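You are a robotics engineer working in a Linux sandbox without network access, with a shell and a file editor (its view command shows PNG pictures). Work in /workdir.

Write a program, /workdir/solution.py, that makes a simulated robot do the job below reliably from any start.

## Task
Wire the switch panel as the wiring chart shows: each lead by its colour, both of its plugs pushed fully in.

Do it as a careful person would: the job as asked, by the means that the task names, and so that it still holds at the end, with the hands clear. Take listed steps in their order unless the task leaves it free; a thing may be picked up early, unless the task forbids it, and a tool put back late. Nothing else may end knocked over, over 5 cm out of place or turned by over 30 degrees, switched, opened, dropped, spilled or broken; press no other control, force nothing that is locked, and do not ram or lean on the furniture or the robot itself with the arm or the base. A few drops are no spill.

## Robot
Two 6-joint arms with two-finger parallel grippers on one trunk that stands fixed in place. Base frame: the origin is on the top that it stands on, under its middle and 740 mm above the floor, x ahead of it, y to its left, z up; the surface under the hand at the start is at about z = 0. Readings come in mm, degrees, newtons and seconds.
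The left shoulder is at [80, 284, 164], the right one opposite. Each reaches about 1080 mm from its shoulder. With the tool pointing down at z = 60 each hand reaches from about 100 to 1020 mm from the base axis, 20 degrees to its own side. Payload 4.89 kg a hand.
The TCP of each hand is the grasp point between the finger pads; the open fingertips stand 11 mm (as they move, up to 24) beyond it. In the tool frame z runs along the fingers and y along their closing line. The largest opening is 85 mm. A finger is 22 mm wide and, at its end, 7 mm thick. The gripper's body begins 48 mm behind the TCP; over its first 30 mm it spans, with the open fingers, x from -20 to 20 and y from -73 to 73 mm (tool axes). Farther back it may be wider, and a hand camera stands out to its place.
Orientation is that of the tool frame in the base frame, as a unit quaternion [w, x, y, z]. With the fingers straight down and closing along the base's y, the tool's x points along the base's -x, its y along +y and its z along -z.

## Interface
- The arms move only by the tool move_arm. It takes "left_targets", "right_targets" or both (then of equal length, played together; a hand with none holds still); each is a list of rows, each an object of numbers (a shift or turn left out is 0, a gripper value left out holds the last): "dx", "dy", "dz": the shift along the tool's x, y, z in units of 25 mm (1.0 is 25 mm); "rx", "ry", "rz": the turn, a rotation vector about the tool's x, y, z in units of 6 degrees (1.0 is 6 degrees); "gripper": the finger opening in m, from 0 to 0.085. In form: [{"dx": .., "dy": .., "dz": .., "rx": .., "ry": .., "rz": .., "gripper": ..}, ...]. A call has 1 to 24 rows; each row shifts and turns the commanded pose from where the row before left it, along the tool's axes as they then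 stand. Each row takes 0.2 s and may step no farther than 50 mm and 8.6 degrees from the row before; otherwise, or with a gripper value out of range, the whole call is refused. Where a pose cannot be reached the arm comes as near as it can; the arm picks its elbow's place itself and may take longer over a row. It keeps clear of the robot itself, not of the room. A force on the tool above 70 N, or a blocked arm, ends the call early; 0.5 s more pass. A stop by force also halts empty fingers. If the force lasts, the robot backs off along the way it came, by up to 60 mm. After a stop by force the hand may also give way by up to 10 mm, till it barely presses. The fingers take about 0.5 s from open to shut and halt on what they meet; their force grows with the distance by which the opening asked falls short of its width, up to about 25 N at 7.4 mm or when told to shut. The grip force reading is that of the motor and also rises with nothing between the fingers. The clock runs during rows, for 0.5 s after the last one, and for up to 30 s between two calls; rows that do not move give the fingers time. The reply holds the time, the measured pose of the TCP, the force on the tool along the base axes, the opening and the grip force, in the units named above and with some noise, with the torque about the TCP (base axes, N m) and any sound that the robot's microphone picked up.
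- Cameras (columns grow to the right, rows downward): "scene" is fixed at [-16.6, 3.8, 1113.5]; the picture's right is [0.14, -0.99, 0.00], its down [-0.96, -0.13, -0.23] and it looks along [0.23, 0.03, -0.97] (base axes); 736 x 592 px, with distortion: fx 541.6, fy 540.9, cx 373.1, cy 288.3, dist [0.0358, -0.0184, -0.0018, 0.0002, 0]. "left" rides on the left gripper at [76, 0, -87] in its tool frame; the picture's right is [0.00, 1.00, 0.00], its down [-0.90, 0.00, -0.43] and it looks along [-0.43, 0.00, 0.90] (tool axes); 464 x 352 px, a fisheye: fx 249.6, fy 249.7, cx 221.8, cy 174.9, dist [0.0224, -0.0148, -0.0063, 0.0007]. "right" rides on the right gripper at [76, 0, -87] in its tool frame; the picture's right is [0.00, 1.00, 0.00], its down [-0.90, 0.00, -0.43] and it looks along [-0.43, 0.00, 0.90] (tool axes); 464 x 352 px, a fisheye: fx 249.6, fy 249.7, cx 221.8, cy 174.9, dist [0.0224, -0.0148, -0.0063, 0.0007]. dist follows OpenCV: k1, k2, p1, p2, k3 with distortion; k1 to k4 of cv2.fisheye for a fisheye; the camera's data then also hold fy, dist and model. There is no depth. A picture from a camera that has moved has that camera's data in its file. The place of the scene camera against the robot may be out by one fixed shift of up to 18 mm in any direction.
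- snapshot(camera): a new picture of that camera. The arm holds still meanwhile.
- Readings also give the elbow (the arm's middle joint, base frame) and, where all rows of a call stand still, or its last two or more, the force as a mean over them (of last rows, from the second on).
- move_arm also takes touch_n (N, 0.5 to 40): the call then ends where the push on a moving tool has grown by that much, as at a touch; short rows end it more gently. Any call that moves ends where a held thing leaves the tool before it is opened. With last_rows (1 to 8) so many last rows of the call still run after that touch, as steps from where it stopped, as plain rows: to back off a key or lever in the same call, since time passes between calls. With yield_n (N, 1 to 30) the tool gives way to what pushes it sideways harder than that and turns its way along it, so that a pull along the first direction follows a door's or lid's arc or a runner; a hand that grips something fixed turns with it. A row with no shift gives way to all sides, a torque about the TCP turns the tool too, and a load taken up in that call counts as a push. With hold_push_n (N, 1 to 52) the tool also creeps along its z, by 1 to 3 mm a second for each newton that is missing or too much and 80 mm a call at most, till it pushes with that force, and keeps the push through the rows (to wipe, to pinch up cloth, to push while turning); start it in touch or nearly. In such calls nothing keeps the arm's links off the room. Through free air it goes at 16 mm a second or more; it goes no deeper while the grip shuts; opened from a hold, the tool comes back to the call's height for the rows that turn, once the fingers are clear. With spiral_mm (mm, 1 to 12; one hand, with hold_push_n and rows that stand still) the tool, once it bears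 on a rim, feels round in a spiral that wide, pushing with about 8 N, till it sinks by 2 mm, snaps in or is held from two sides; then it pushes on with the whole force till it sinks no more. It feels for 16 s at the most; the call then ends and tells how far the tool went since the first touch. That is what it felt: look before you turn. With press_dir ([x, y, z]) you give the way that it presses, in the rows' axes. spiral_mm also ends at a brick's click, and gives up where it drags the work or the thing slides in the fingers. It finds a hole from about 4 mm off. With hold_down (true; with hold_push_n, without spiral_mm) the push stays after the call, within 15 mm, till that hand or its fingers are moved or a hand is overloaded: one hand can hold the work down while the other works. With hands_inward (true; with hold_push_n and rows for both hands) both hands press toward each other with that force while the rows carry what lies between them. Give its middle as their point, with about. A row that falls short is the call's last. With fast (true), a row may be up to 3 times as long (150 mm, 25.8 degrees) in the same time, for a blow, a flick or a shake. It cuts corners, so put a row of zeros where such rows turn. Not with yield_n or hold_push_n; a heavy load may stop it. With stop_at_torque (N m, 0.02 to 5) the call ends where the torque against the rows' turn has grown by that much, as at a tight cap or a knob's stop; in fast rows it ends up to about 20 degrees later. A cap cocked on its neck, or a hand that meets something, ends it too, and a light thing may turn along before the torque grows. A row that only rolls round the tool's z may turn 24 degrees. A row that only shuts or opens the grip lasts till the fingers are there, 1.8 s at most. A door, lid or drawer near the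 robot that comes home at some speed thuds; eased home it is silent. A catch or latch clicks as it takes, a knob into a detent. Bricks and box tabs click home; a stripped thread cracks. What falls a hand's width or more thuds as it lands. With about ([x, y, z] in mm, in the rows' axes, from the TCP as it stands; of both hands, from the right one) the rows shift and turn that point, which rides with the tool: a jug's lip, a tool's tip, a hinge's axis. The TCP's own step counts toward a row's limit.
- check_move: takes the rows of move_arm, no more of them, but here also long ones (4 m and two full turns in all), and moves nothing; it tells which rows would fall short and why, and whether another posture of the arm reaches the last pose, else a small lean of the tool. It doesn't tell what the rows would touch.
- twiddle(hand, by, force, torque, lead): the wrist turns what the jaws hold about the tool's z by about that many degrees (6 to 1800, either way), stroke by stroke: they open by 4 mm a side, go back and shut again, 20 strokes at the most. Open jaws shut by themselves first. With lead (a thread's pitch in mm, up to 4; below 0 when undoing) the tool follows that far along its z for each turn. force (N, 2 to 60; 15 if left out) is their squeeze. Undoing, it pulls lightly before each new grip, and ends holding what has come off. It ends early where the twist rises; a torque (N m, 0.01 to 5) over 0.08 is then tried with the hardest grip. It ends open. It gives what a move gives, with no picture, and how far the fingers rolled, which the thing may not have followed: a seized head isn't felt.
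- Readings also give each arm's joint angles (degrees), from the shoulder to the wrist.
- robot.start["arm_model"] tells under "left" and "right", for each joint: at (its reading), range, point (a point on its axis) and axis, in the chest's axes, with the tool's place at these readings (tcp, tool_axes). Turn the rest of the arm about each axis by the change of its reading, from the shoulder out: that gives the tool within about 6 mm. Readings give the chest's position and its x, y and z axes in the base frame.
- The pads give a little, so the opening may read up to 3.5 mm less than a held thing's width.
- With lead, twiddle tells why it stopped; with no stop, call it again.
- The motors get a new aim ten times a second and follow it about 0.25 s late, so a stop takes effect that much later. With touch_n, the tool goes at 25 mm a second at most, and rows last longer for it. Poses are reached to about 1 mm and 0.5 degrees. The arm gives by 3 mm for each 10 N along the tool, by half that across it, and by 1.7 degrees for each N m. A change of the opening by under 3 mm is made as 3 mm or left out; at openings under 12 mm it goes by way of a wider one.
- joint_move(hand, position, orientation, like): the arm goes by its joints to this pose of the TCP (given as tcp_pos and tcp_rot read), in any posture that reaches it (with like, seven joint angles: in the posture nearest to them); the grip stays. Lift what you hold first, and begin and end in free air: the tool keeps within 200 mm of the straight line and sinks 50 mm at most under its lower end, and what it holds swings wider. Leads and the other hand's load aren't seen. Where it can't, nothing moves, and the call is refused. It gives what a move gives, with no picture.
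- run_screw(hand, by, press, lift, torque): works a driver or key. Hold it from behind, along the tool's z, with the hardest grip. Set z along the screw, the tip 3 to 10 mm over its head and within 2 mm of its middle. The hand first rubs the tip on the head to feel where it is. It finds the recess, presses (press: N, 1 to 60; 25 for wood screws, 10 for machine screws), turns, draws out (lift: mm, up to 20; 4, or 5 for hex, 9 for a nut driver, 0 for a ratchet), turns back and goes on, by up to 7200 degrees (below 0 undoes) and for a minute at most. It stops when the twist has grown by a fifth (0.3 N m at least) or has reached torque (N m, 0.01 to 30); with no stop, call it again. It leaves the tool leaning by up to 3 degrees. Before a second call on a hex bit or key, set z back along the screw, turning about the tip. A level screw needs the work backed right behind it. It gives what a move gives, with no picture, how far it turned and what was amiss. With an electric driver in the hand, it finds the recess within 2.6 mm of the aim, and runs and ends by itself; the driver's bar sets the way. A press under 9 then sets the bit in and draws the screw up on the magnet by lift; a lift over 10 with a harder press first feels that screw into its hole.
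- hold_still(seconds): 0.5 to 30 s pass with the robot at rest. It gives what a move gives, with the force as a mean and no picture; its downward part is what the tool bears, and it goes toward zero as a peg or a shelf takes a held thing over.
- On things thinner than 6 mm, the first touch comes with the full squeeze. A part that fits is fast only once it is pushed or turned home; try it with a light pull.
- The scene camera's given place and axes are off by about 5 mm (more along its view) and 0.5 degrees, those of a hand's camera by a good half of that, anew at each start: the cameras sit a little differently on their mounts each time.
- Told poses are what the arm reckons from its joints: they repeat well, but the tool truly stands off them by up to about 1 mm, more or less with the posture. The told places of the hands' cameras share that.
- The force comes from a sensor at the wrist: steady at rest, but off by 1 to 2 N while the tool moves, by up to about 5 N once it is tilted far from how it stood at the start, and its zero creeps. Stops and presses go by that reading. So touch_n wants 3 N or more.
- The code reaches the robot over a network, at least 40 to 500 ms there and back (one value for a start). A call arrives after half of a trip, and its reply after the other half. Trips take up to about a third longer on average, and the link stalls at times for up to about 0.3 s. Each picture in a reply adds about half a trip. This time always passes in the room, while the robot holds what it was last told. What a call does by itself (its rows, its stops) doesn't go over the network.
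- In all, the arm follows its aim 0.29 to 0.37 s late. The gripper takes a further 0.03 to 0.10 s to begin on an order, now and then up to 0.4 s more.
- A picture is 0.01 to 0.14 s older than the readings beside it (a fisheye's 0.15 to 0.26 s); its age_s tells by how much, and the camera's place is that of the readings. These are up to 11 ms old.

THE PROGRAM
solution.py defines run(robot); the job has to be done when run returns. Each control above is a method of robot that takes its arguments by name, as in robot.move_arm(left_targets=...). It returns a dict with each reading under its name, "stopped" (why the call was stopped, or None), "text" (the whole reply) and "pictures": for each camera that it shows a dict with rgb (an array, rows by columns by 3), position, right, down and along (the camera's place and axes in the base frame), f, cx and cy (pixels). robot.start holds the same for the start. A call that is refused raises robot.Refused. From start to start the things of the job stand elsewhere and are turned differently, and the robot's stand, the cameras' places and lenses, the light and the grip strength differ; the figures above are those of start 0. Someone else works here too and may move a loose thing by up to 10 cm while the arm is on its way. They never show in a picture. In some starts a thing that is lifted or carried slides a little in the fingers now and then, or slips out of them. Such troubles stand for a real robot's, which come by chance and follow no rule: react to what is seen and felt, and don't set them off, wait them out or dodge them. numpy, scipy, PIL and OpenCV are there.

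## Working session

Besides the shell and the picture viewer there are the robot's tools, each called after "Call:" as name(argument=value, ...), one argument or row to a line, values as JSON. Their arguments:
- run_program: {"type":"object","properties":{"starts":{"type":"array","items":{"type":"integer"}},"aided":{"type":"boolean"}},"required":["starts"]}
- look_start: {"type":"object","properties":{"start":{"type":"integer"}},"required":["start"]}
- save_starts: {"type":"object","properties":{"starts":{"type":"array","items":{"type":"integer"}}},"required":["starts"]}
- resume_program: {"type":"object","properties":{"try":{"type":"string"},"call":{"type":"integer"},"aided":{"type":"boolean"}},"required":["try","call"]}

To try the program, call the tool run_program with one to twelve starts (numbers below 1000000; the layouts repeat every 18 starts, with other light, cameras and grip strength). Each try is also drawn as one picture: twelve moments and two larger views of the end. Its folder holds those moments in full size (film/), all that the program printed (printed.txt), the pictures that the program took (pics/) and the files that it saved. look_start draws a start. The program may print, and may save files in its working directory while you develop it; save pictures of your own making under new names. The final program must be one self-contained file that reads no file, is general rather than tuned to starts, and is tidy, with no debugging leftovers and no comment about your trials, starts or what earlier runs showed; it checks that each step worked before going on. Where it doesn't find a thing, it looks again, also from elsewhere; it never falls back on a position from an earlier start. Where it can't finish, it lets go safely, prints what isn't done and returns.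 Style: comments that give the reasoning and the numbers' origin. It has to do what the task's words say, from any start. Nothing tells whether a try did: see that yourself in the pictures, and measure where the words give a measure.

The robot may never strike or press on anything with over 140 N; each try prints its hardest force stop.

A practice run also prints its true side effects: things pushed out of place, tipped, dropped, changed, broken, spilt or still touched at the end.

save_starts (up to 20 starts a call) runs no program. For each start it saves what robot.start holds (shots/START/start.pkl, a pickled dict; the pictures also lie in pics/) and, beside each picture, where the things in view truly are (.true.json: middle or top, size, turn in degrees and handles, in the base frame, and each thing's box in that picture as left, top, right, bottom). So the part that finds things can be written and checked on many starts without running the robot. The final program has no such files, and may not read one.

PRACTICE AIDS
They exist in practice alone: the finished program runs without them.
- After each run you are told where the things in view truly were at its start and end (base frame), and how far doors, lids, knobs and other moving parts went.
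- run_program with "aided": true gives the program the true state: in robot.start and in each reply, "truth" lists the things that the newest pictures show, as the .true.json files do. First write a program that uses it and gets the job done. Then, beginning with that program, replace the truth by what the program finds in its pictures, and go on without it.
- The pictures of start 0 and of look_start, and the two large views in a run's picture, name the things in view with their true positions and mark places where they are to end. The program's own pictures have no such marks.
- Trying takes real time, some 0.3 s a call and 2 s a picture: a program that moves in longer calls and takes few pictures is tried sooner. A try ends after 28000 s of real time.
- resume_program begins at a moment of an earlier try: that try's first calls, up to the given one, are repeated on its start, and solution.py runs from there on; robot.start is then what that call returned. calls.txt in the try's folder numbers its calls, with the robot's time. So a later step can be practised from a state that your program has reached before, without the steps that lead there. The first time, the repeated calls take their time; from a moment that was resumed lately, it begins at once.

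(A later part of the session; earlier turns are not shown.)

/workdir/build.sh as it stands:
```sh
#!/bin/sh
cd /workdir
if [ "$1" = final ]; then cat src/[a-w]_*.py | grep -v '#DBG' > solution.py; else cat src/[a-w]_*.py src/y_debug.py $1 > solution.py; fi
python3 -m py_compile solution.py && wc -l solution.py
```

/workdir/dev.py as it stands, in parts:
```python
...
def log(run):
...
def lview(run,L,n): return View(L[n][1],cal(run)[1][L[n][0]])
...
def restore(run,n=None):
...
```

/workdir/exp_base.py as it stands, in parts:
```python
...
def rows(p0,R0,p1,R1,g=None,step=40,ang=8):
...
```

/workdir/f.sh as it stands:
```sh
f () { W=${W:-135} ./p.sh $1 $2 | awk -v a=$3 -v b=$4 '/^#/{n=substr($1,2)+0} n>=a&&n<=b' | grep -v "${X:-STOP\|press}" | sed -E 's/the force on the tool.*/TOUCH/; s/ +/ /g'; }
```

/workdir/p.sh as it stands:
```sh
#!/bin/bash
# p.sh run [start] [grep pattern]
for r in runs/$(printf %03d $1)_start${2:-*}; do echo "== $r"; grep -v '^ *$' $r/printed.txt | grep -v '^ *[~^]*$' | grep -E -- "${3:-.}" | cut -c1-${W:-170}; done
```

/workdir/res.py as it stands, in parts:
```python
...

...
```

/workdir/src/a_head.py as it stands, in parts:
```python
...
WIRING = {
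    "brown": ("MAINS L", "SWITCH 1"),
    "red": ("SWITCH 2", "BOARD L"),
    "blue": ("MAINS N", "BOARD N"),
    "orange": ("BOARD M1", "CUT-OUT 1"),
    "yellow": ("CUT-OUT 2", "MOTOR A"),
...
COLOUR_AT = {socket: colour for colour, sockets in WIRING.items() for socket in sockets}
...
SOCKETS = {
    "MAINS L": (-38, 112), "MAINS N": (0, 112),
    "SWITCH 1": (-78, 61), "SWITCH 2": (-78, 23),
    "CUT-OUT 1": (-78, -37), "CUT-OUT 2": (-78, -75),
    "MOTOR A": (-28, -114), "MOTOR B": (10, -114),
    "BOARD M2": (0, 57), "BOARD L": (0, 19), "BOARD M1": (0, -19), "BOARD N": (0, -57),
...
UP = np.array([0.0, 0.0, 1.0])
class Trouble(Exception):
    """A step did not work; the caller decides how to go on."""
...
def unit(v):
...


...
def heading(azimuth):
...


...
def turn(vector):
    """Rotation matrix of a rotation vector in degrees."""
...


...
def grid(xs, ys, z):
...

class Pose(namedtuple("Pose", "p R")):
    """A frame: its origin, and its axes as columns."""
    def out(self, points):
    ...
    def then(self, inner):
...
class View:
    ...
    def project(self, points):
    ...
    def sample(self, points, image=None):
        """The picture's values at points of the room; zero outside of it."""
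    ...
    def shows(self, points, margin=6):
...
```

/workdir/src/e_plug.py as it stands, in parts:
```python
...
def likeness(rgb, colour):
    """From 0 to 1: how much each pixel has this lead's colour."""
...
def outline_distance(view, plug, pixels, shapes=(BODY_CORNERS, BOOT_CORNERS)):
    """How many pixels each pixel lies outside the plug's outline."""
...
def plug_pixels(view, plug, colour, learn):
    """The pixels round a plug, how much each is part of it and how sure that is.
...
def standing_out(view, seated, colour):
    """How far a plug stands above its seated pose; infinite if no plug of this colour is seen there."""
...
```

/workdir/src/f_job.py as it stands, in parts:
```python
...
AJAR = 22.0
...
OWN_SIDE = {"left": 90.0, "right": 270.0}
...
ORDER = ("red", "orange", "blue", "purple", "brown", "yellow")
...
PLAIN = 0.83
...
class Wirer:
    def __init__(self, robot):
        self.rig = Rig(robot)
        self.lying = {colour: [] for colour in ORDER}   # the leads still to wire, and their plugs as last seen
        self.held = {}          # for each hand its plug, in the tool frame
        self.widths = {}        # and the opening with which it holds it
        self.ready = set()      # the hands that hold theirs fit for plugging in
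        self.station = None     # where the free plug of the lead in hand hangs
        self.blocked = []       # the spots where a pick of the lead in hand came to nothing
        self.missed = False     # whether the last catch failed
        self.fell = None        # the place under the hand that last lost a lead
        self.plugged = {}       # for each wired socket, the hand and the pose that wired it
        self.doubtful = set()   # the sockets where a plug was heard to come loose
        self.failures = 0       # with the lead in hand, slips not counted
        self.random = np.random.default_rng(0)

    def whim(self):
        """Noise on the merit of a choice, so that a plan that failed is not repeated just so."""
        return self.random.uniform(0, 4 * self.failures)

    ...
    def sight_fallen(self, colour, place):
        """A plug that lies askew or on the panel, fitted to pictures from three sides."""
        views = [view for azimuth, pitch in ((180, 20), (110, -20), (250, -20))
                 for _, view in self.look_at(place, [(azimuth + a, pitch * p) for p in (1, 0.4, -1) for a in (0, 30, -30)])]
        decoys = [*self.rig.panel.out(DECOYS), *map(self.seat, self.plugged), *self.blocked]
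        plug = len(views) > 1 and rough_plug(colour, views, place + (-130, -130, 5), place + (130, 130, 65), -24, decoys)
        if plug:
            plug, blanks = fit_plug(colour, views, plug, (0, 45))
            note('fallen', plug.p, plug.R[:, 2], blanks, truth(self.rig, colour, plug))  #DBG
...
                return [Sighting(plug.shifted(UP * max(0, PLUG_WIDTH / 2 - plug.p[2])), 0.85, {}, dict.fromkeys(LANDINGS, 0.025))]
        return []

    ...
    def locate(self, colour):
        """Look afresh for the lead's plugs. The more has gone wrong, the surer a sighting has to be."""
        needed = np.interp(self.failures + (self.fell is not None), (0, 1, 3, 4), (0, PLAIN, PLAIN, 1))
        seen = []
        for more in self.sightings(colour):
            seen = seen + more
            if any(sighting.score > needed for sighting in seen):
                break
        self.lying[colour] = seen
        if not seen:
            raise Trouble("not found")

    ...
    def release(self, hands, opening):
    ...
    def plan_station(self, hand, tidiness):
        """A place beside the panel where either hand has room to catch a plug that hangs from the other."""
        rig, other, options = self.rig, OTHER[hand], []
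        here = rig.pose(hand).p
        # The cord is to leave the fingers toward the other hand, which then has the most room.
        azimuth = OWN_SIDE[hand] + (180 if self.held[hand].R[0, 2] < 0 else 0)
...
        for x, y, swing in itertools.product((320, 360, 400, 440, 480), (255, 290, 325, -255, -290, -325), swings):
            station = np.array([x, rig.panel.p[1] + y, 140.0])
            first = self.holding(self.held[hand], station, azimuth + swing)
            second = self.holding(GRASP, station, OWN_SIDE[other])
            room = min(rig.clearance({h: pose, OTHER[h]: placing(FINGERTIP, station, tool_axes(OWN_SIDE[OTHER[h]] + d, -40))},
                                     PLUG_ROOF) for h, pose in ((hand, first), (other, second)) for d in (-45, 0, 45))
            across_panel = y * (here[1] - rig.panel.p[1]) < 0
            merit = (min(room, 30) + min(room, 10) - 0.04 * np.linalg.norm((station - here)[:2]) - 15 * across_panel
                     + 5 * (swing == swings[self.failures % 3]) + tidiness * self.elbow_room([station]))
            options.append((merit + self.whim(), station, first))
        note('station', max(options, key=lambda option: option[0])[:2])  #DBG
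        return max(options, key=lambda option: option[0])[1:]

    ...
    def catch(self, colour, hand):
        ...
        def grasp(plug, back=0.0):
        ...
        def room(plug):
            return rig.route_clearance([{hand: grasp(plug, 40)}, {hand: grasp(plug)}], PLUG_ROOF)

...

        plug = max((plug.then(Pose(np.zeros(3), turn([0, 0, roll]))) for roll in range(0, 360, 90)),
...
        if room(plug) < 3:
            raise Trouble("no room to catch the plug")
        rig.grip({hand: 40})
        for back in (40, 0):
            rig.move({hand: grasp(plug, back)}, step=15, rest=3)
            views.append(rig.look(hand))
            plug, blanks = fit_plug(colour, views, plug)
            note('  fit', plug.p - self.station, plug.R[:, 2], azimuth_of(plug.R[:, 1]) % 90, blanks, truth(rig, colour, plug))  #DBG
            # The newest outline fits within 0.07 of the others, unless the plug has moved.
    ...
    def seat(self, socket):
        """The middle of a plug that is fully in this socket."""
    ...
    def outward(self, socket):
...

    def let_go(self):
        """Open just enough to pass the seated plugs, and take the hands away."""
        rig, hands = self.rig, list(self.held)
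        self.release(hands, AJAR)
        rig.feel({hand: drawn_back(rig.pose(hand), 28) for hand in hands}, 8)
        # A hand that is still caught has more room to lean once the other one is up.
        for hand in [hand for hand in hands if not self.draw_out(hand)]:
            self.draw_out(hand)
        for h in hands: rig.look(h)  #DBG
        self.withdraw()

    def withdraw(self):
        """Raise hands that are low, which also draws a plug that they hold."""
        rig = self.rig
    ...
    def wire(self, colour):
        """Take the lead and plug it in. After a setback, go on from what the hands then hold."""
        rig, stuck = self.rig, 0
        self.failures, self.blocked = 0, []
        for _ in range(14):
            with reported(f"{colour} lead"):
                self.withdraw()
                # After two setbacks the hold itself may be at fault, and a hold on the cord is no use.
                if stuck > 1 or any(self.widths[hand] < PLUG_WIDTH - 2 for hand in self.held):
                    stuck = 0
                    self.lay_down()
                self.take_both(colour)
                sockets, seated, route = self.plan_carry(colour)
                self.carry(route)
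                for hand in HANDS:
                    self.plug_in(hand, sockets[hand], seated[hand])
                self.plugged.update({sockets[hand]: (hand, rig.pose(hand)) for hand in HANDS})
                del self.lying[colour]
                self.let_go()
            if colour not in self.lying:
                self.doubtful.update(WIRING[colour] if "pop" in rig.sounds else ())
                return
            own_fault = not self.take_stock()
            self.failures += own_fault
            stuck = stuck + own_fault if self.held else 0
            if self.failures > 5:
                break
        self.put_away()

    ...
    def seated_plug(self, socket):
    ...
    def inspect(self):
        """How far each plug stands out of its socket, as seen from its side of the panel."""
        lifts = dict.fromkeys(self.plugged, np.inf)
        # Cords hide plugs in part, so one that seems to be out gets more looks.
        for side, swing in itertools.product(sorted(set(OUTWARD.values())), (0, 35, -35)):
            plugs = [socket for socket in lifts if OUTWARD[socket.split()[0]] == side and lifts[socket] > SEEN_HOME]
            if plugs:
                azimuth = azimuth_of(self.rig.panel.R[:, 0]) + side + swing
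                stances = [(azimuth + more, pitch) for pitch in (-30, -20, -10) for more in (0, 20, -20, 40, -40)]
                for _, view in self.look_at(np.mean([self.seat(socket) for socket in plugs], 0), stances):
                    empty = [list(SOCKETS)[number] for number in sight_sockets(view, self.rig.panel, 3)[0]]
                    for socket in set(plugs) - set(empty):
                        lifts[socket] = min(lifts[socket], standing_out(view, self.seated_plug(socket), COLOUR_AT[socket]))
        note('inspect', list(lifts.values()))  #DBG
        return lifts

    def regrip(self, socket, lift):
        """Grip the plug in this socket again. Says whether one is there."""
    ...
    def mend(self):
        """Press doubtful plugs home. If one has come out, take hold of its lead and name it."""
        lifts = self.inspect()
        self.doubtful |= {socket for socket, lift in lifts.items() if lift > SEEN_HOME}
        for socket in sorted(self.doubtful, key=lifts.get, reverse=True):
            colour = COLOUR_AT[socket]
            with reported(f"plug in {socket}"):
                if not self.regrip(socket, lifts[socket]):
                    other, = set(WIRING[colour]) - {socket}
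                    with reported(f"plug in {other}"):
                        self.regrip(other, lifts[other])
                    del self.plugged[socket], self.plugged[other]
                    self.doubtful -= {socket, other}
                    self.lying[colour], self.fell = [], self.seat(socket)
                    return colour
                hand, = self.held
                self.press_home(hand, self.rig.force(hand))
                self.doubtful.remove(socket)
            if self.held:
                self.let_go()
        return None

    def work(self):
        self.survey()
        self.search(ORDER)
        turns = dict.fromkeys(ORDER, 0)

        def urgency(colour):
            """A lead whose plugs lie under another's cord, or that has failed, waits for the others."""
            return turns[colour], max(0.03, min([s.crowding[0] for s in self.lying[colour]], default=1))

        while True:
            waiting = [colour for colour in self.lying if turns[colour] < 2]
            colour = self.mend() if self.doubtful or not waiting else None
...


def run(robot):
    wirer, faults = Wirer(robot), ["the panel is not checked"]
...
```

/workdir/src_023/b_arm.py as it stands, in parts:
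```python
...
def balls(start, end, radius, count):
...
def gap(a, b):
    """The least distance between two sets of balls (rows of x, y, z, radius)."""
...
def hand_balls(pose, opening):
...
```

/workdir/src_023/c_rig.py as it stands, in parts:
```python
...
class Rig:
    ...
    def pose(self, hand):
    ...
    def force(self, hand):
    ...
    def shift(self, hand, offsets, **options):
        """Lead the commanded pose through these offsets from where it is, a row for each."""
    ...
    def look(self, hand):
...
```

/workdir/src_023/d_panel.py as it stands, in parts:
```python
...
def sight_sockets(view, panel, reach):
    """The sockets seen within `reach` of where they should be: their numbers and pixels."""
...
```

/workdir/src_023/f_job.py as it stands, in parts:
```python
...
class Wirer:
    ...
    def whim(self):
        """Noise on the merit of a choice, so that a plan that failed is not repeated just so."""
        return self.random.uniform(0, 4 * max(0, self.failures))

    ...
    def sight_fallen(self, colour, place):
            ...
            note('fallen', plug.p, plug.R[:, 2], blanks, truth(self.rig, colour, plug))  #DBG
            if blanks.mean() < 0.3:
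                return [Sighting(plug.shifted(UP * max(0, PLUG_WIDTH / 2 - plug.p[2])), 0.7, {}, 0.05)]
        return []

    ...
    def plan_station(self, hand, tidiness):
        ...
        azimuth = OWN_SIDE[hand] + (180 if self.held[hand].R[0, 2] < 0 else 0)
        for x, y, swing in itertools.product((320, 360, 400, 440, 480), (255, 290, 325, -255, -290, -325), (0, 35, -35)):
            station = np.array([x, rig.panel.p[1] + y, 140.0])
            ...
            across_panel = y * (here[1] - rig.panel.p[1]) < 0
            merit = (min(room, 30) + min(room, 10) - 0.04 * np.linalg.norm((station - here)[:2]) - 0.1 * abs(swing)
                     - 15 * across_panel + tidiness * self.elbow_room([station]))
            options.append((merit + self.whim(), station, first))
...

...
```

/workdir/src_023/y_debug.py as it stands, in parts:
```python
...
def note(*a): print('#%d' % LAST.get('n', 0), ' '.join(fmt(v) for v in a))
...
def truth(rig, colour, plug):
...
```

```bash
cd /workdir; python3 - <<'E'
s=open('/workdir/src/f_job.py').read()
def rep(a,b):
    global s
    assert a in s,a
    s=s.replace(a,b)
rep('''        plug = max((plug.then(Pose(np.zeros(3), turn([0, 0, roll]))) for roll in range(0, 360, 90)),
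                   key=lambda p: min(room(p), 20) + 20 * p.R[:, 0] @ heading(OWN_SIDE[hand]))
''','''        def merit(plug):
            bend = plug.out(-35 * UP)       # however the plug is cocked, the cord goes straight up from here
            off_cord = gap(hand_balls(grasp(plug), 40), balls(bend, bend + 200 * UP, 2, 20))
            return min(room(plug), 20) + 2 * min(off_cord, 8) + 20 * plug.R[:, 0] @ heading(OWN_SIDE[hand])

        plug = max((plug.then(Pose(np.zeros(3), turn([0, 0, roll]))) for roll in range(0, 360, 90)),
                   key=lambda plug: (room(plug) >= 3, merit(plug)))
''')
rep('''        azimuth = OWN_SIDE[hand] + (180 if self.held[hand].R[0, 2] < 0 else 0)
''','''        azimuth = OWN_SIDE[hand] + (180 if self.held[hand].R[0, 2] < 0 else 0)
        swings = (0, 35, -35)       # after a failure the next one is preferred, which turns the hanging plug
''')
rep("(255, 290, 325, -255, -290, -325), (0, 35, -35)):","(255, 290, 325, -255, -290, -325), swings):")
rep('''np.linalg.norm((station - here)[:2]) - 0.1 * abs(swing)
                     - 15 * across_panel + tidiness''','''np.linalg.norm((station - here)[:2]) - 15 * across_panel
                     + 5 * (swing == swings[self.failures % 3]) + tidiness''')
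rep('''            if blanks.mean() < 0.3:
''','''            if blanks.mean() < 0.3 and np.linalg.norm(decoys - plug.p, axis=1).min() > 13:
''')
rep("4 * max(0, self.failures)","4 * self.failures")
rep("(0, 1, 2, 3), (0, PLAIN, PLAIN, 1))","(0, 1, 3, 4), (0, PLAIN, PLAIN, 1))")
open('/workdir/src/f_job.py','w').write(s)
E
python3 res.py 24:26 492 <<'E'
# one plug drawn 6 mm, one pulled out and dropped
for socket, up, aside in (("BOARD L", 7.5, 0), ("CUT-OUT 1", 25, 20)):
    W.regrip(socket, 0); hand, = W.held
    rig.shift(hand, np.outer(np.linspace(0.1, 1, 8), up * UP)); rig.shift(hand, [aside * W.outward(socket)] * 2)
    W.let_go(); rig.look(hand)
    note('spoiled', socket, truth(rig, COLOUR_AT[socket], Pose(W.seat(socket), np.diag([1, -1, -1]))))
W.survey = lambda: None
s = W.search; W.search = lambda wanted: None if wanted is ORDER else s(wanted)
W.work()
note('left', list(W.lying), W.doubtful)
E
```

```text
1620 solution.py
mark (492, 'mend')
```

Call:
resume_program(
  try="024_start26",
  call=492,
  aided=true,
)

```text
start 26: the program ran to its end; ended at 1028 s after 54 calls; force stops 0; side effects: none; picture: runs/029_start26/film.png
truly, at the start (base frame, mm): brown lead middle [150.0, 216.0, 3.0]; brown plug middle [108.0, 141.0, 6.0], turned -101.0 degrees; brown plug middle [151.0, 130.0, 6.0], turned -109.0 degrees; red lead middle [195.0, -341.0, 3.0]; red plug middle [204.0, -255.0, 6.0], turned -111.0 degrees; red plug middle [245.0, -271.0, 6.0], turned -109.0 degrees; blue lead middle [296.0, 257.0, 3.0]; blue plug middle [286.0, 172.0, 6.0], turned -80.0 degrees; blue plug middle [329.0, 178.0, 6.0], turned -85.0 degrees; orange lead middle [305.0, -359.0, 3.0]; orange plug middle [285.0, -276.0, 6.0], turned -97.0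 degrees; orange plug middle [329.0, -277.0, 6.0], turned -93.0 degrees; yellow lead middle [486.0, 243.0, 3.0]; yellow plug middle [467.0, 160.0, 6.0], turned -90.0 degrees; yellow plug middle [511.0, 161.0, 6.0], turned -94.0 degrees; purple lead middle [427.0, -326.0, 3.0]
truly, at the end (base frame, mm): brown lead middle [315.0, 32.0, 73.0]; brown plug middle [303.0, 82.0, 41.0], turned 71.0 degrees; brown plug middle [263.0, 31.0, 41.0], turned -139.0 degrees; red lead middle [304.0, -50.0, 57.0]; red plug middle [263.0, -7.0, 41.0], turned 11.0 degrees; red plug middle [341.0, -11.0, 41.0], turned 178.0 degrees; blue lead middle [308.0, -5.0, 77.0]; blue plug middle [341.0, -87.0, 41.0], turned -45.0 degrees; blue plug middle [341.0, 82.0, 41.0], turned 90.0 degrees; orange lead middle [271.0, -25.0, 80.0]; orange plug middle [341.0, -49.0, 41.0], turned -175.0 degrees; orange plug middle [234.0, -72.0, 41.0], turned 21.0 degrees; yellow lead middle [262.0, -149.0, 101.0]; yellow plug middle [313.0, -144.0, 41.0], turned -64.0 degrees; yellow plug middle [263.0, -105.0, 41.0], turned 161.0 degrees; purple lead middle [358.0, -51.0, 69.0]
```

```bash
cd /workdir; ./p.sh 29 | grep -v " fit\|start \|plug_in" | sed -E 's/the force on the tool.*/TOUCH/; s/ +/ /g' | cut -c1-130
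```

```text
== runs/029_start26
#497 regrip BOARD L 12.00
#504 spoiled BOARD L TRUE d=[-0.5 0.0 5.0] tilt 1 yaw 178.0
#510 regrip CUT-OUT 1 12.00
#511 heard: pop
#517 spoiled CUT-OUT 1 TRUE d=[-29.8 -4.7 0.0] tilt 4 yaw 21.0
#533 inspect (3.25 5.25 -0.75 -1.25 3.75 -1.50 0.75 1.25 3.25 2.75 1.50 1.25)
#538 regrip BOARD L 12.00
#539 press [0.7 0.3 -5.6] [-5.4 -3.7 22.4] (snap pop)
#540 press [0.6 0.3 -5.6] [-6.4 -3.9 25.8] (snap pop)
#546 left () set()
end at 1028.0 
```

```bash
cd /workdir; for r in runs/02[34]_*; do awk -v r=${r#runs/} '/ in True/{s=1} / pick | inspect|plug_in/{s=0} /STOP/&&s{printf "%s%s ", r,$1}' $r/printed.txt; done; echo; cp runs/024_start26/cal.pkl runs/029_start26/; python3 - <<'E'
from dev import *
run='runs/029_start26'; L=log(run); W,k,a=restore(run); rig=W.rig
for n in sorted(L):
    if 517<n<=533:
        v=lview(run,L,n); print(n,[list(SOCKETS)[i] for i in sight_sockets(v,rig.panel,3)[0]],standing_out(v,W.seated_plug('CUT-OUT 1'),'orange'),end='; ')
print()
for run in sorted(glob.glob('runs/02[34]_*')):
    L=log(run); W,k,a=restore(run); print(run[5:],[[list(SOCKETS)[i] for i in sight_sockets(lview(run,L,n),W.rig.panel,3)[0]] for n in sorted(L) if n>k[0]])
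E
```

```text
Traceback (most recent call last):
  File "<stdin>", line 2, in <module>
  File "/workdir/dev.py", line 25, in restore
    w,r,a,model=eval(M[key][0] if isinstance(M[key],tuple) else M[key]); f=Fake(); f.start=pickle.load(open(f"shots/{int(run.split('start')[1])%18}/start.pkl",'rb')); f.start['arm_model']=model
                ~~~~^^^^^^^^^^^^^^^^^^^^^^^^^^^^^^^^^^^^^^^^^^^^^^^^^^^
  File "<string>", line 27
    [-0.491993, -0.002449, -0.870596]])))}, 'doubtful': set(), 'failures': 0, 'shunned': array([-0.,  0.,  0.]), 'aim': array([347.9 , -11.4 ,  66.15]), 'survey': <function _run.<locals>.<lambda> at 0x7f6ee9f19760>, 'search': <function _run.<locals>.<lambda> at 0x7f6ee9f771a0>}, {'mount': {'left': array([-0.879828, -1.653559,  2.039154,  0.173823,  0.261718,  0.029513]), 'right': array([-1.461887, -1.209266,  4.141074, -0.120168,  0.331212, -0.08664 ])}, 'panel': Pose(p=array([341.591902, -30.01017 ,   0.      ]), R=array([[ 0.999991, -0.004292,  0.      ],
                                                                                                                                                                   ^
SyntaxError: invalid syntax
```

```bash
cd /workdir; python3 - <<'E' 2>&1 | tail -20 | cut -c1-400
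from dev import *
run='runs/029_start26'; L=log(run); W,k,a=restore('runs/024_start26'); rig=W.rig
for n in sorted(L):
    if 517<n<=533:
        v=lview(run,L,n); print(n,[list(SOCKETS)[i] for i in sight_sockets(v,rig.panel,3)[0]],standing_out(v,W.seated_plug('CUT-OUT 1'),'orange'),end='; ')
print()
for run in sorted(glob.glob('runs/02[34]_*')):
    L=log(run); W,k,a=restore(run); E=[[list(SOCKETS)[i] for i in sight_sockets(lview(run,L,n),W.rig.panel,3)[0]] for n in sorted(L) if n>k[0]]; print(run[14:],len(E),sum(E,[]),end='; ')
E
```

```text
520 [] 12.0; 523 [] inf; 526 [] inf; 529 [] inf; 531 ['BOARD L'] -1.25; 533 [] inf; 
11 6 []; 15 4 []; 6 9 []; 7 7 []; 19 5 []; 21 5 []; 22 5 []; 26 5 []; 27 7 ['MOTOR A', 'MOTOR A', 'MOTOR A']; 28 5 []; 30 6 []; 31 5 []; 34 4 []; 35 6 []; 
```

```bash
cd /workdir; python3 - <<'E'
s=open('/workdir/src/f_job.py').read()
def rep(a,b):
    global s
    assert a in s,a
    s=s.replace(a,b)
rep('''        lifts = dict.fromkeys(self.plugged, np.inf)
''','''        lifts = dict.fromkeys(self.plugged, np.inf)
        readings = {socket: [] for socket in lifts}
''')
old=s[s.index("                    for socket in set(plugs) - set(empty):"):s.index("        note('inspect'")]
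rep(old,'''                    for socket in plugs:
                        seen = readings[socket]
                        seen.append(np.inf if socket in empty else standing_out(view, self.seated_plug(socket), COLOUR_AT[socket]))
                        # Its own cord can pass for a plug, so each look that finds none cancels the best one.
                        lifts[socket] = sorted(seen + [np.inf])[seen.count(np.inf)]
''')
rep('''        rig, hands = self.rig, list(self.held)
        self.release(hands, AJAR)
''','''        rig, hands = self.rig, list(self.held)
        rig.sounds.clear()
        self.release(hands, AJAR)
''')
rep('''    def let_go(self):
        """Open just enough to pass the seated plugs, and take the hands away."""
''','''    def let_go(self, sockets=()):
        """Open just enough to pass the seated plugs and take the hands away. Unless one pops, they are home."""
''')
rep('''        for h in hands: rig.look(h)  #DBG
        self.withdraw()
''','''        for h in hands: rig.look(h)  #DBG
        self.withdraw()
        if "pop" not in rig.sounds:
            self.doubtful -= set(sockets)
''')
rep('''                del self.lying[colour]
                self.let_go()
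            if colour not in self.lying:
                self.doubtful.update(WIRING[colour] if "pop" in rig.sounds else ())
''','''                self.doubtful.update(WIRING[colour])
                del self.lying[colour]
                self.let_go(WIRING[colour])
            if colour not in self.lying:
''')
rep('''                self.doubtful.remove(socket)
            if self.held:''','''                self.let_go([socket])
            if self.held:''')
rep("# the sockets where a plug was heard to come loose","# the wired sockets whose plug may not be home")
old=s[s.index("        while True:\n"):s.index("def run(robot):")]
rep(old,'''        for _ in range(3 * len(ORDER)):
            waiting = [colour for colour in self.lying if turns[colour] < 2]
            colour = self.mend() if self.doubtful or not waiting else None
            colour = colour or min(waiting, key=urgency, default=None)
            if colour:
                turns[colour] += 1
                self.wire(colour)
                self.fell = None
            elif self.doubtful and spare_checks:
                spare_checks -= 1
            else:
                return
        raise Trouble("the leads keep coming loose")


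''')
rep("        turns = dict.fromkeys(ORDER, 0)\n","        turns, spare_checks = dict.fromkeys(ORDER, 0), 2\n")
open('/workdir/src/f_job.py','w').write(s)
E
python3 res.py 24:26 492 <<'E'
for socket, up, aside in (("CUT-OUT 1", 25, 20),):
    W.regrip(socket, 0); hand, = W.held; f0 = rig.force(hand)
    for i in range(5):
        rig.shift(hand, [UP] * 3); note('pull', rig.force(hand) - f0, rig.sounds)
    rig.shift(hand, np.outer(np.linspace(0.1, 1, 8), up * UP)); rig.shift(hand, [aside * W.outward(socket)] * 2)
    W.let_go(); rig.look(hand)
    note('spoiled', socket, truth(rig, COLOUR_AT[socket], Pose(W.seat(socket), np.diag([1, -1, -1]))))
Wirer.survey = lambda self: None
s = Wirer.search; Wirer.search = lambda self, wanted: None if wanted is ORDER else s(self, wanted)
W.work()
note('left', list(W.lying), W.doubtful)
E
```

```text
1632 solution.py
mark (492, 'mend')
```

Call:
resume_program(
  try="024_start26",
  call=492,
  aided=true,
)

```text
start 26: the program ran to its end; ended at 977 s after 36 calls; force stops 0; side effects: none; picture: runs/030_start26/film.png
truly, at the start (base frame, mm): brown lead middle [150.0, 216.0, 3.0]; brown plug middle [108.0, 141.0, 6.0], turned -101.0 degrees; brown plug middle [151.0, 130.0, 6.0], turned -109.0 degrees; red lead middle [195.0, -341.0, 3.0]; red plug middle [204.0, -255.0, 6.0], turned -111.0 degrees; red plug middle [245.0, -271.0, 6.0], turned -109.0 degrees; blue lead middle [296.0, 257.0, 3.0]; blue plug middle [286.0, 172.0, 6.0], turned -80.0 degrees; blue plug middle [329.0, 178.0, 6.0], turned -85.0 degrees; orange lead middle [305.0, -359.0, 3.0]; orange plug middle [285.0, -276.0, 6.0], turned -97.0 degrees; orange plug middle [329.0, -277.0, 6.0], turned -93.0 degrees; yellow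 lead middle [486.0, 243.0, 3.0]; yellow plug middle [467.0, 160.0, 6.0], turned -90.0 degrees; yellow plug middle [511.0, 161.0, 6.0], turned -94.0 degrees; purple lead middle [427.0, -326.0, 3.0]
truly, at the end (base frame, mm): brown lead middle [320.0, 37.0, 97.0]; brown plug middle [303.0, 82.0, 41.0], turned 71.0 degrees; brown plug middle [263.0, 31.0, 41.0], turned -139.0 degrees; red lead middle [305.0, -49.0, 57.0]; red plug middle [263.0, -7.0, 41.0], turned 11.0 degrees; red plug middle [341.0, -11.0, 41.0], turned 179.0 degrees; blue lead middle [308.0, -5.0, 77.0]; blue plug middle [341.0, -87.0, 41.0], turned -45.0 degrees; blue plug middle [341.0, 82.0, 41.0], turned 90.0 degrees; orange lead middle [271.0, -39.0, 71.0]; orange plug middle [341.0, -49.0, 41.0], turned -175.0 degrees; orange plug middle [222.0, -92.0, 21.0], turned 17.0 degrees; yellow lead middle [262.0, -149.0, 101.0]; yellow plug middle [313.0, -144.0, 41.0], turned -64.0 degrees; yellow plug middle [263.0, -105.0, 41.0], turned 161.0 degrees; purple lead middle [368.0, -59.0, 92.0]
```

```bash
cd /workdir; ./p.sh 30 | grep -v " fit\|start \|plug_in\|press" | sed -E 's/the force on the tool.*/TOUCH/; s/ +/ /g' | cut -c1-110
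```

```text
== runs/030_start26
#497 regrip CUT-OUT 1 12.00
#498 pull [-0.3 0.1 -3.5] (snap)
#499 pull [-0.8 -0.1 -7.6] (snap)
#500 pull [-1.9 -0.2 -11.2] (snap)
#501 pull [-2.5 -0.4 -11.2] (snap)
#502 pull [-2.5 -0.4 -11.3] (snap)
#503 heard: pop
#509 spoiled CUT-OUT 1 TRUE d=[-41.8 -24.7 -20.0] tilt 22 yaw 17.0
#528 inspect (2.50 -0.50 -0.25 -3.50 3.50 0.75 0.75 1.50 3.50 2.75 2.75 1.50)
#528 left () set()
end at 977.2 
```

```bash
cd /workdir; cp runs/024_start26/cal.pkl runs/030_start26/; python3 - <<'E' 2>&1 | tail -5 | cut -c1-400
from dev import *
W,k,a=restore('runs/024_start26'); rig=W.rig; rows=[]
for run,n0 in (('runs/030_start26',509),('runs/029_start26',517)):
  L=log(run); ims=[]
  for n in sorted(L):
    if n>n0:
        v=lview(run,L,n); S=W.seated_plug('CUT-OUT 1'); l=standing_out(v,S,'orange'); u,w=v.project(S.p).astype(int)
        im=cv2.resize(v.rgb[w-28:w+28,u-28:u+28],None,fx=3,fy=3,interpolation=cv2.INTER_CUBIC); px,m,_=plug_pixels(v,S,'orange',False); d=outline_distance(v,S,px)
        cv2.putText(im,'%d %.1f %.2f'%(n,l,m[d<0].mean()-np.median(m[d>2.5])),(2,14),0,.5,(0,255,0)); ims.append(im)
  rows.append(np.hstack((ims+[ims[0]*0]*7)[:7]))
cv2.imwrite('v/a.png',np.vstack(rows)[...,::-1])
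E
```

```text
(no output)
```

View /workdir/v/a.png

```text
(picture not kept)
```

```bash
cd /workdir; cat > t23.py <<'E'
from dev import *
from collections import defaultdict
R=defaultdict(list)
for run in sorted(glob.glob('runs/02[34]_start*')):
    L=log(run); W,k,a=restore(run); panel=W.rig.panel
    for n,full in [(n,0) for n in sorted(L)[2:8]]+[(n,1) for n in sorted(L) if n>k[0]]:
        v=lview(run,L,n)
        for s in W.plugged:
            c=COLOUR_AT[s]; seat=W.seated_plug(s)
            if not v.shows(seat.p,30) or full and unit((v.pose.p-seat.p)*(1,1,0))@W.outward(s)<.6: continue
            px,m,w=plug_pixels(v,seat,c,False); d=outline_distance(v,seat,px); like=m[d<0].mean()-np.median(m[d>2.5])
            o=np.arange(-1.5,1.6,.5); rgb=v.sample(seat.p-12*UP+grid(o,o,0)).reshape(-1,3); dk=rgb[rgb.max(1).argmin()]
            q=px[d<0].astype(int); med=np.median(v.rgb[q[:,1],q[:,0]].max(1))
            R[s,full].append((like,likeness(dk,c),dk.max()/med,np.ptp(dk)/med))
for s in COLOUR_AT:
    a,b=np.array(R[s,0]),np.array(R[s,1]); a=a[a[:,0]>.15] if (a[:,0]>.15).any() else a[:1]*np.nan
    print('%-9s n%d empty like %s dark %s chroma %s | full con %s like %s dark %s chroma %s'%(s,len(a),*[np.percentile(a[:,i],[90,100]) for i in (1,2,3)],*[np.percentile(b[:,i],[10,25]) for i in (0,1,2,3)]))
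E
python3 t23.py
```

```text
MAINS L   n1 empty like [nan nan] dark [nan nan] chroma [nan nan] | full con [0.77 0.78] like [1. 1.] dark [0.67 0.71] chroma [0.39 0.4 ]
SWITCH 1  n1 empty like [nan nan] dark [nan nan] chroma [nan nan] | full con [0.73 0.79] like [1. 1.] dark [0.45 0.5 ] chroma [0.35 0.39]
SWITCH 2  n1 empty like [nan nan] dark [nan nan] chroma [nan nan] | full con [0.81 0.87] like [1. 1.] dark [0.59 0.65] chroma [0.49 0.52]
BOARD L   n1 empty like [nan nan] dark [nan nan] chroma [nan nan] | full con [0.96 0.98] like [1. 1.] dark [0.71 0.78] chroma [0.65 0.68]
MAINS N   n1 empty like [nan nan] dark [nan nan] chroma [nan nan] | full con [0.76 0.8 ] like [1. 1.] dark [0.62 0.68] chroma [0.32 0.33]
BOARD N   n1 empty like [nan nan] dark [nan nan] chroma [nan nan] | full con [0.72 0.82] like [0.   0.28] dark [0.63 0.67] chroma [0.46 0.52]
BOARD M1  n66 empty like [0.97 1.  ] dark [1.55 2.27] chroma [0.75 1.04] | full con [0.66 0.69] like [0. 0.] dark [0.79 0.84] chroma [0.45 0.48]
CUT-OUT 1 n43 empty like [0.66 1.  ] dark [0.38 0.57] chroma [0.1  0.26] | full con [0.78 0.85] like [1. 1.] dark [0.7  0.75] chroma [0.59 0.65]
CUT-OUT 2 n7 empty like [0.82 0.9 ] dark [0.57 0.61] chroma [0.25 0.27] | full con [0.81 0.85] like [1. 1.] dark [0.72 0.78] chroma [0.61 0.63]
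MOTOR A   n1 empty like [1. 1.] dark [0.53 0.53] chroma [0.22 0.22] | full con [0.82 0.87] like [1. 1.] dark [0.69 0.7 ] chroma [0.52 0.54]
BOARD M2  n1 empty like [nan nan] dark [nan nan] chroma [nan nan] | full con [0.86 0.93] like [1. 1.] dark [0.56 0.61] chroma [0.33 0.4 ]
MOTOR B   n1 empty like [nan nan] dark [nan nan] chroma [nan nan] | full con [0.83 0.88] like [1. 1.] dark [0.52 0.55] chroma [0.26 0.27]
```

```bash
cd /workdir && ls && cat build.sh && wc -l src/*.py && cat src/a_head.py src/b_arm.py
```

```text
__pycache__
build.sh
close.pkl
dev.py
drop.txt
e.sh
exp_base.py
f.sh
inhand.py
lib0.py
m.py
mkset.py
mm.py
mont.py
p.sh
pics
q.py
res.py
runs
set.pkl
shots
show.py
solution.py
src
src_016
src_023
start0
t1.py
t10.py
t11.py
t12.py
t13.py
t14.py
t15.py
t16.py
t17.py
t18.py
t19.py
t2.py
t20.py
t21.py
t22.py
t23.py
t24.py
t25.py
t26.py
t27.py
t28.py
t3.py
t4.py
t5.py
t6.py
t7.py
t8.py
t9.py
v
#!/bin/sh
cd /workdir
if [ "$1" = final ]; then cat src/[a-w]_*.py | grep -v '#DBG' > solution.py; else cat src/[a-w]_*.py src/y_debug.py $1 > solution.py; fi
python3 -m py_compile solution.py && wc -l solution.py
  186 src/a_head.py
  105 src/b_arm.py
  167 src/c_rig.py
   75 src/d_panel.py
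  256 src/e_plug.py
  742 src/f_job.py
   25 src/x_survey.py
   54 src/y_debug.py
 1610 total
"""Wire the switch panel as its chart shows."""
import itertools
from collections import namedtuple
from contextlib import contextmanager

import cv2
import numpy as np
from scipy.optimize import least_squares, linear_sum_assignment
from scipy.spatial import cKDTree
from scipy.spatial.transform import Rotation

# Lengths are in mm, angles in degrees, forces in N.

# The legend of the wiring chart.
WIRING = {
    "brown": ("MAINS L", "SWITCH 1"),
    "red": ("SWITCH 2", "BOARD L"),
    "blue": ("MAINS N", "BOARD N"),
    "orange": ("BOARD M1", "CUT-OUT 1"),
    "yellow": ("CUT-OUT 2", "MOTOR A"),
    "purple": ("BOARD M2", "MOTOR B"),
}
COLOUR_AT = {socket: colour for colour, sockets in WIRING.items() for socket in sockets}

# The panel, triangulated from hand-camera pictures. Its frame lies on the bench
# under the middle of the BOARD row, x toward the chart, y toward MAINS.
SOCKET_TOP = 30.0
SOCKETS = {
    "MAINS L": (-38, 112), "MAINS N": (0, 112),
    "SWITCH 1": (-78, 61), "SWITCH 2": (-78, 23),
    "CUT-OUT 1": (-78, -37), "CUT-OUT 2": (-78, -75),
    "MOTOR A": (-28, -114), "MOTOR B": (10, -114),
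    "BOARD M2": (0, 57), "BOARD L": (0, 19), "BOARD M1": (0, -19), "BOARD N": (0, -57),
}
SOCKET_POINTS = np.array([(x, y, SOCKET_TOP) for x, y in SOCKETS.values()])
# The switch's red rocker must not be pressed. It and the yellow and blue capacitors could pass for plugs.
ROCKER = (-104, 42, 20)
DECOYS = [ROCKER, (34, 57, 24), (35, 33, 24)]

# A plug, along its axis from the middle of its square body.
PLUG_WIDTH = 12.0
PLUG_FACE = 12.0
PLUG_BOOT = -22.0

# The hand, in its tool frame.
FINGERTIP = np.array([0.0, 0.0, 23.5])
CAMERA = np.array([76.0, 0.0, -87.0])

HANDS = ("left", "right")
SIDE = {"left": 1.0, "right": -1.0}
OTHER = {"left": "right", "right": "left"}
UP = np.array([0.0, 0.0, 1.0])


class Trouble(Exception):
    """A step did not work; the caller decides how to go on."""


@contextmanager
def reported(subject):
    """Print a trouble and go on after the block."""
    try:
        yield
    except Trouble as trouble:
        print(f"{subject}: {trouble}")


# ---------------------------------------------------------------- geometry

def unit(v):
    v = np.asarray(v, float)
    return v / (np.linalg.norm(v, axis=-1, keepdims=True) + 1e-12)


def wrap(angle, period=360.0):
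    return (angle + period / 2) % period - period / 2


def heading(azimuth):
    return np.array([np.cos(np.radians(azimuth)), np.sin(np.radians(azimuth)), 0.0])


def azimuth_of(v):
    return float(np.degrees(np.arctan2(v[1], v[0])))


def turn(vector):
    """Rotation matrix of a rotation vector in degrees."""
    return cv2.Rodrigues(np.radians(np.asarray(vector, float)))[0]


def turn_vector(matrix):
    return np.degrees(Rotation.from_matrix(matrix).as_rotvec())


def grid(xs, ys, z):
    return np.stack(np.broadcast_arrays(xs[:, None], ys[None, :], float(z)), -1)


class Pose(namedtuple("Pose", "p R")):
    """A frame: its origin, and its axes as columns."""

    def out(self, points):
        return np.asarray(points, float) @ self.R.T + self.p

    def into(self, points):
        return (np.asarray(points, float) - self.p) @ self.R

    def then(self, inner):
        return Pose(self.out(inner.p), self.R @ inner.R)

    def seen_from(self, frame):
        return Pose(frame.into(self.p), frame.R.T @ self.R)

    def shifted(self, shift):
        return Pose(self.p + shift, self.R)


def tool_axes(azimuth, pitch=0.0):
    """Fingers down with the camera on the side `azimuth`, then swung toward that side by `pitch`."""
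    x = heading(azimuth)
    return np.column_stack([x, np.cross(-UP, x), -UP]) @ turn([0, pitch, 0])


def placing(local, point, axes):
    """The tool pose with these axes that has its point `local` at `point`."""
    return Pose(np.asarray(point, float) - axes @ local, axes)


def aiming(point, distance, axes, off_axis=12.0):
    """The tool pose whose camera sees `point`, `off_axis` from the tool's z (the fingers are at 30)."""
    sight = turn([0, -off_axis, 0])[:, 2]
    return placing(CAMERA + distance * sight, point, axes)


# ----------------------------------------------------------------- cameras

class View:
    """A hand camera's picture with its fisheye geometry."""

    def __init__(self, picture, mount=np.zeros(6)):
        self.rgb = np.ascontiguousarray(picture["rgb"])
        axes = np.column_stack([picture["right"], picture["down"], picture["along"]])
        self.told = Pose(np.array(picture["position"], float), Rotation.from_matrix(axes).as_matrix())
        self.focal = np.array([picture["f"], picture["fy"]])
        self.centre = np.array([picture["cx"], picture["cy"]])
        self.series = np.r_[np.asarray(picture["dist"], float)[3::-1], 1.0]
        self.remount(mount)

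    def remount(self, mount):
        """Correct the told pose by the mount's error: a shift and a turn in the camera's axes."""
        self.pose = self.told.then(Pose(mount[:3], turn(mount[3:])))

    def project(self, points):
        q = self.pose.into(points)
        r = np.hypot(q[..., 0], q[..., 1]) + 1e-9
        angle = np.arctan2(r, q[..., 2])
        scale = angle * np.polyval(self.series, np.minimum(angle, 1.3) ** 2) / r
        return q[..., :2] * scale[..., None] * self.focal + self.centre

    def rays(self, pixels):
        m = (np.asarray(pixels, float) - self.centre) / self.focal
        angle = radius = np.linalg.norm(m, axis=-1, keepdims=True) + 1e-9
        for _ in range(6):
            angle = radius / np.polyval(self.series, angle ** 2)
        return np.concatenate([m * np.sin(angle) / radius, np.cos(angle)], -1) @ self.pose.R.T

    def on_level(self, pixels, z):
        rays = self.rays(pixels)
        return self.pose.p + rays * (z - self.pose.p[2]) / rays[..., 2:]

    def sample(self, points, image=None):
        """The picture's values at points of the room; zero outside of it."""
        return pixels_at(self.rgb if image is None else image, self.project(points))

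    def shows(self, points, margin=6):
        u, v = np.moveaxis(self.project(points), -1, 0)
        return (u > margin) & (u < self.rgb.shape[1] - margin) & (v > margin) & (v < self.rgb.shape[0] - margin)


def pixels_at(image, pixels):
    flat = pixels.astype(np.float32).reshape(-1, pixels.shape[-2], 2)
    values = cv2.remap(image.astype(np.float32, copy=False), flat[..., 0], flat[..., 1], cv2.INTER_LINEAR)
    return values.reshape(pixels.shape[:-1] + image.shape[2:])


# ------------------------------------------------------ arms and obstacles

def balls(start, end, radius, count):
    return np.column_stack([np.linspace(start, end, count), np.full(count, float(radius))])


def gap(a, b):
    """The least distance between two sets of balls (rows of x, y, z, radius)."""
    return float((np.linalg.norm(a[:, None, :3] - b[None, :, :3], axis=-1) - a[:, None, 3] - b[None, :, 3]).min())


# The hand as balls, fingers nearly shut. The robot's own guard leaves the cameras
# out and lets one hand meet the other, so these are checked here.
HAND_BALLS = np.vstack(
    [balls((0, s * 14, 12), (0, s * 18, -18), 13, 3) for s in (1, -1)]      # fingers
    + [balls((0, s * 26, -36), (0, s * 45, -66), 19, 3) for s in (1, -1)]   # their linkage
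    + [balls((0, 0, -90), (0, 0, -265), 43, 6),                             # body and last wrist link
       balls((50, 0, -116), (65, 0, -113), 12, 2),                          # camera bracket
       balls((82, 0, -100), (82, 0, -100), 23, 1)])                         # camera
# The mast between the arms: foot, foot plate and the pole that leans back.
MAST_BALLS = np.vstack([balls((0, 0, 15), (0, 0, 15), 52, 1), balls((-90, 0, 95), (75, 0, 95), 33, 7),
                        balls((0, 0, 100), (-190, 0, 900), 22, 25)])


def hand_balls(pose, opening):
    local = HAND_BALLS[:, :3].copy()
    # The fingers move out by half the opening, the far end of their linkage by a third of that.
    local[:, 1] += np.sign(local[:, 1]) * (opening - PLUG_WIDTH) * np.interp(local[:, 2], (-66, -18), (0.17, 0.5))
    return np.column_stack([pose.out(local), HAND_BALLS[:, 3]])


class Arm:
    """Closed-form kinematics of one arm, elbow up, with its sizes from robot.start["arm_model"]."""

    def __init__(self, model, chest):
        points, axes = np.array(model["point"], float), np.array(model["axis"], float)
        across = axes[1]

        def length(a, b):
            return float(np.linalg.norm(np.cross(a - b, across)))

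        self.base = np.asarray(chest, float) + points[0]
        self.offset = float((points[5] - points[0]) @ across)
        self.upper = length(points[3], points[1])
        self.fore = length(points[4], points[3])
        self.link = abs(float((points[6] - points[5]) @ axes[5]))
        self.hand = abs(float((np.array(model["tcp"]) - points[5]) @ axes[6]))
        self.most_bend = model["range"][3][1] - 5.5     # the elbow halts 4.5 degrees short of its range
        self.most_roll = model["range"][6][1] - 2.0

    def wrist(self, pose):
        """Wrist centre, the azimuth of the arm's plane, the axis of the fifth joint and the tool's roll."""
        x, _, z = pose.R.T
        centre = pose.p - self.hand * z
        out = centre - self.base
        share = np.clip(self.offset / np.hypot(out[0], out[1]), -1, 1)
        swing = azimuth_of(out) - np.degrees(np.arcsin(share))
        fifth = unit(np.cross(heading(swing + 90), z))
        roll = np.degrees(np.arctan2(np.cross(x, fifth) @ z, x @ fifth))
        return centre, swing, fifth, roll

    def shape(self, pose, opening):
        """The arm as balls (its root, the moving rest) and its clearance from itself; None out of reach."""
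        centre, swing, fifth, roll = self.wrist(pose)
        ahead, side = heading(swing), heading(swing + 90) * self.offset
        fourth = centre + self.link * fifth - side
        r, h = (fourth - self.base) @ ahead, fourth[2] - self.base[2]
        span = np.hypot(r, h)
        bend = (span ** 2 - self.upper ** 2 - self.fore ** 2) / (2 * self.upper * self.fore)
        if abs(roll) > self.most_roll or r < 0 or abs(bend) > 0.97:
            return None
        rise = np.arctan2(h, r) + np.arccos((span ** 2 + self.upper ** 2 - self.fore ** 2) / (2 * span * self.upper))
        elbow = self.base + self.upper * (np.cos(rise) * ahead + np.sin(rise) * UP)
        root = np.vstack([balls(self.base * (1, 1, 0.2), self.base, 72, 4),
                          balls(self.base, self.base + 1.15 * side, 66, 4),
                          balls(self.base + side, elbow + side, 55, 10)])
        hand = hand_balls(pose, opening)
        wrist = np.vstack([balls(fourth - 0.2 * side, fourth + side, 44, 5),
                           balls(fourth + side + 20 * fifth, centre, 44, 4)])
        fore = np.vstack([balls(elbow + 1.1 * side, elbow, 66, 4), balls(elbow, fourth, 45, 10)])
        to_stop = self.fore * (np.radians(self.most_bend) - np.arccos(bend))
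        own = min(gap(np.vstack([hand, wrist]), root), gap(hand, fore), to_stop)
        return root, np.vstack([hand, wrist, fore]), own

    def line(self, start, end, step, step_turn):
        """Poses from start to end: straight, and turning the way that the wrist's stop allows."""
        spins, tilts = [], []
        for pose in (start, end):
            axis = np.cross(-UP, pose.R[:, 2])
            tilt = unit(axis) * np.degrees(np.arctan2(np.linalg.norm(axis), -pose.R[2, 2]))
            _, swing, _, roll = self.wrist(pose)
            near = 180 + swing + roll
            spins.append(near + wrap(azimuth_of(turn(-tilt) @ pose.R[:, 0]) - near))
            tilts.append(tilt)
        tips = start.out(FINGERTIP), end.out(FINGERTIP)
        angle = abs(spins[1] - spins[0]) + np.linalg.norm(tilts[1] - tilts[0])
        count = max(np.linalg.norm(tips[1] - tips[0]) / step, angle / step_turn)

        def at(t):
            axes = turn(tilts[0] + t * (tilts[1] - tilts[0])) @ tool_axes(spins[0] + t * (spins[1] - spins[0]))
            return placing(FINGERTIP, tips[0] + t * (tips[1] - tips[0]), axes)

        return at, count
```

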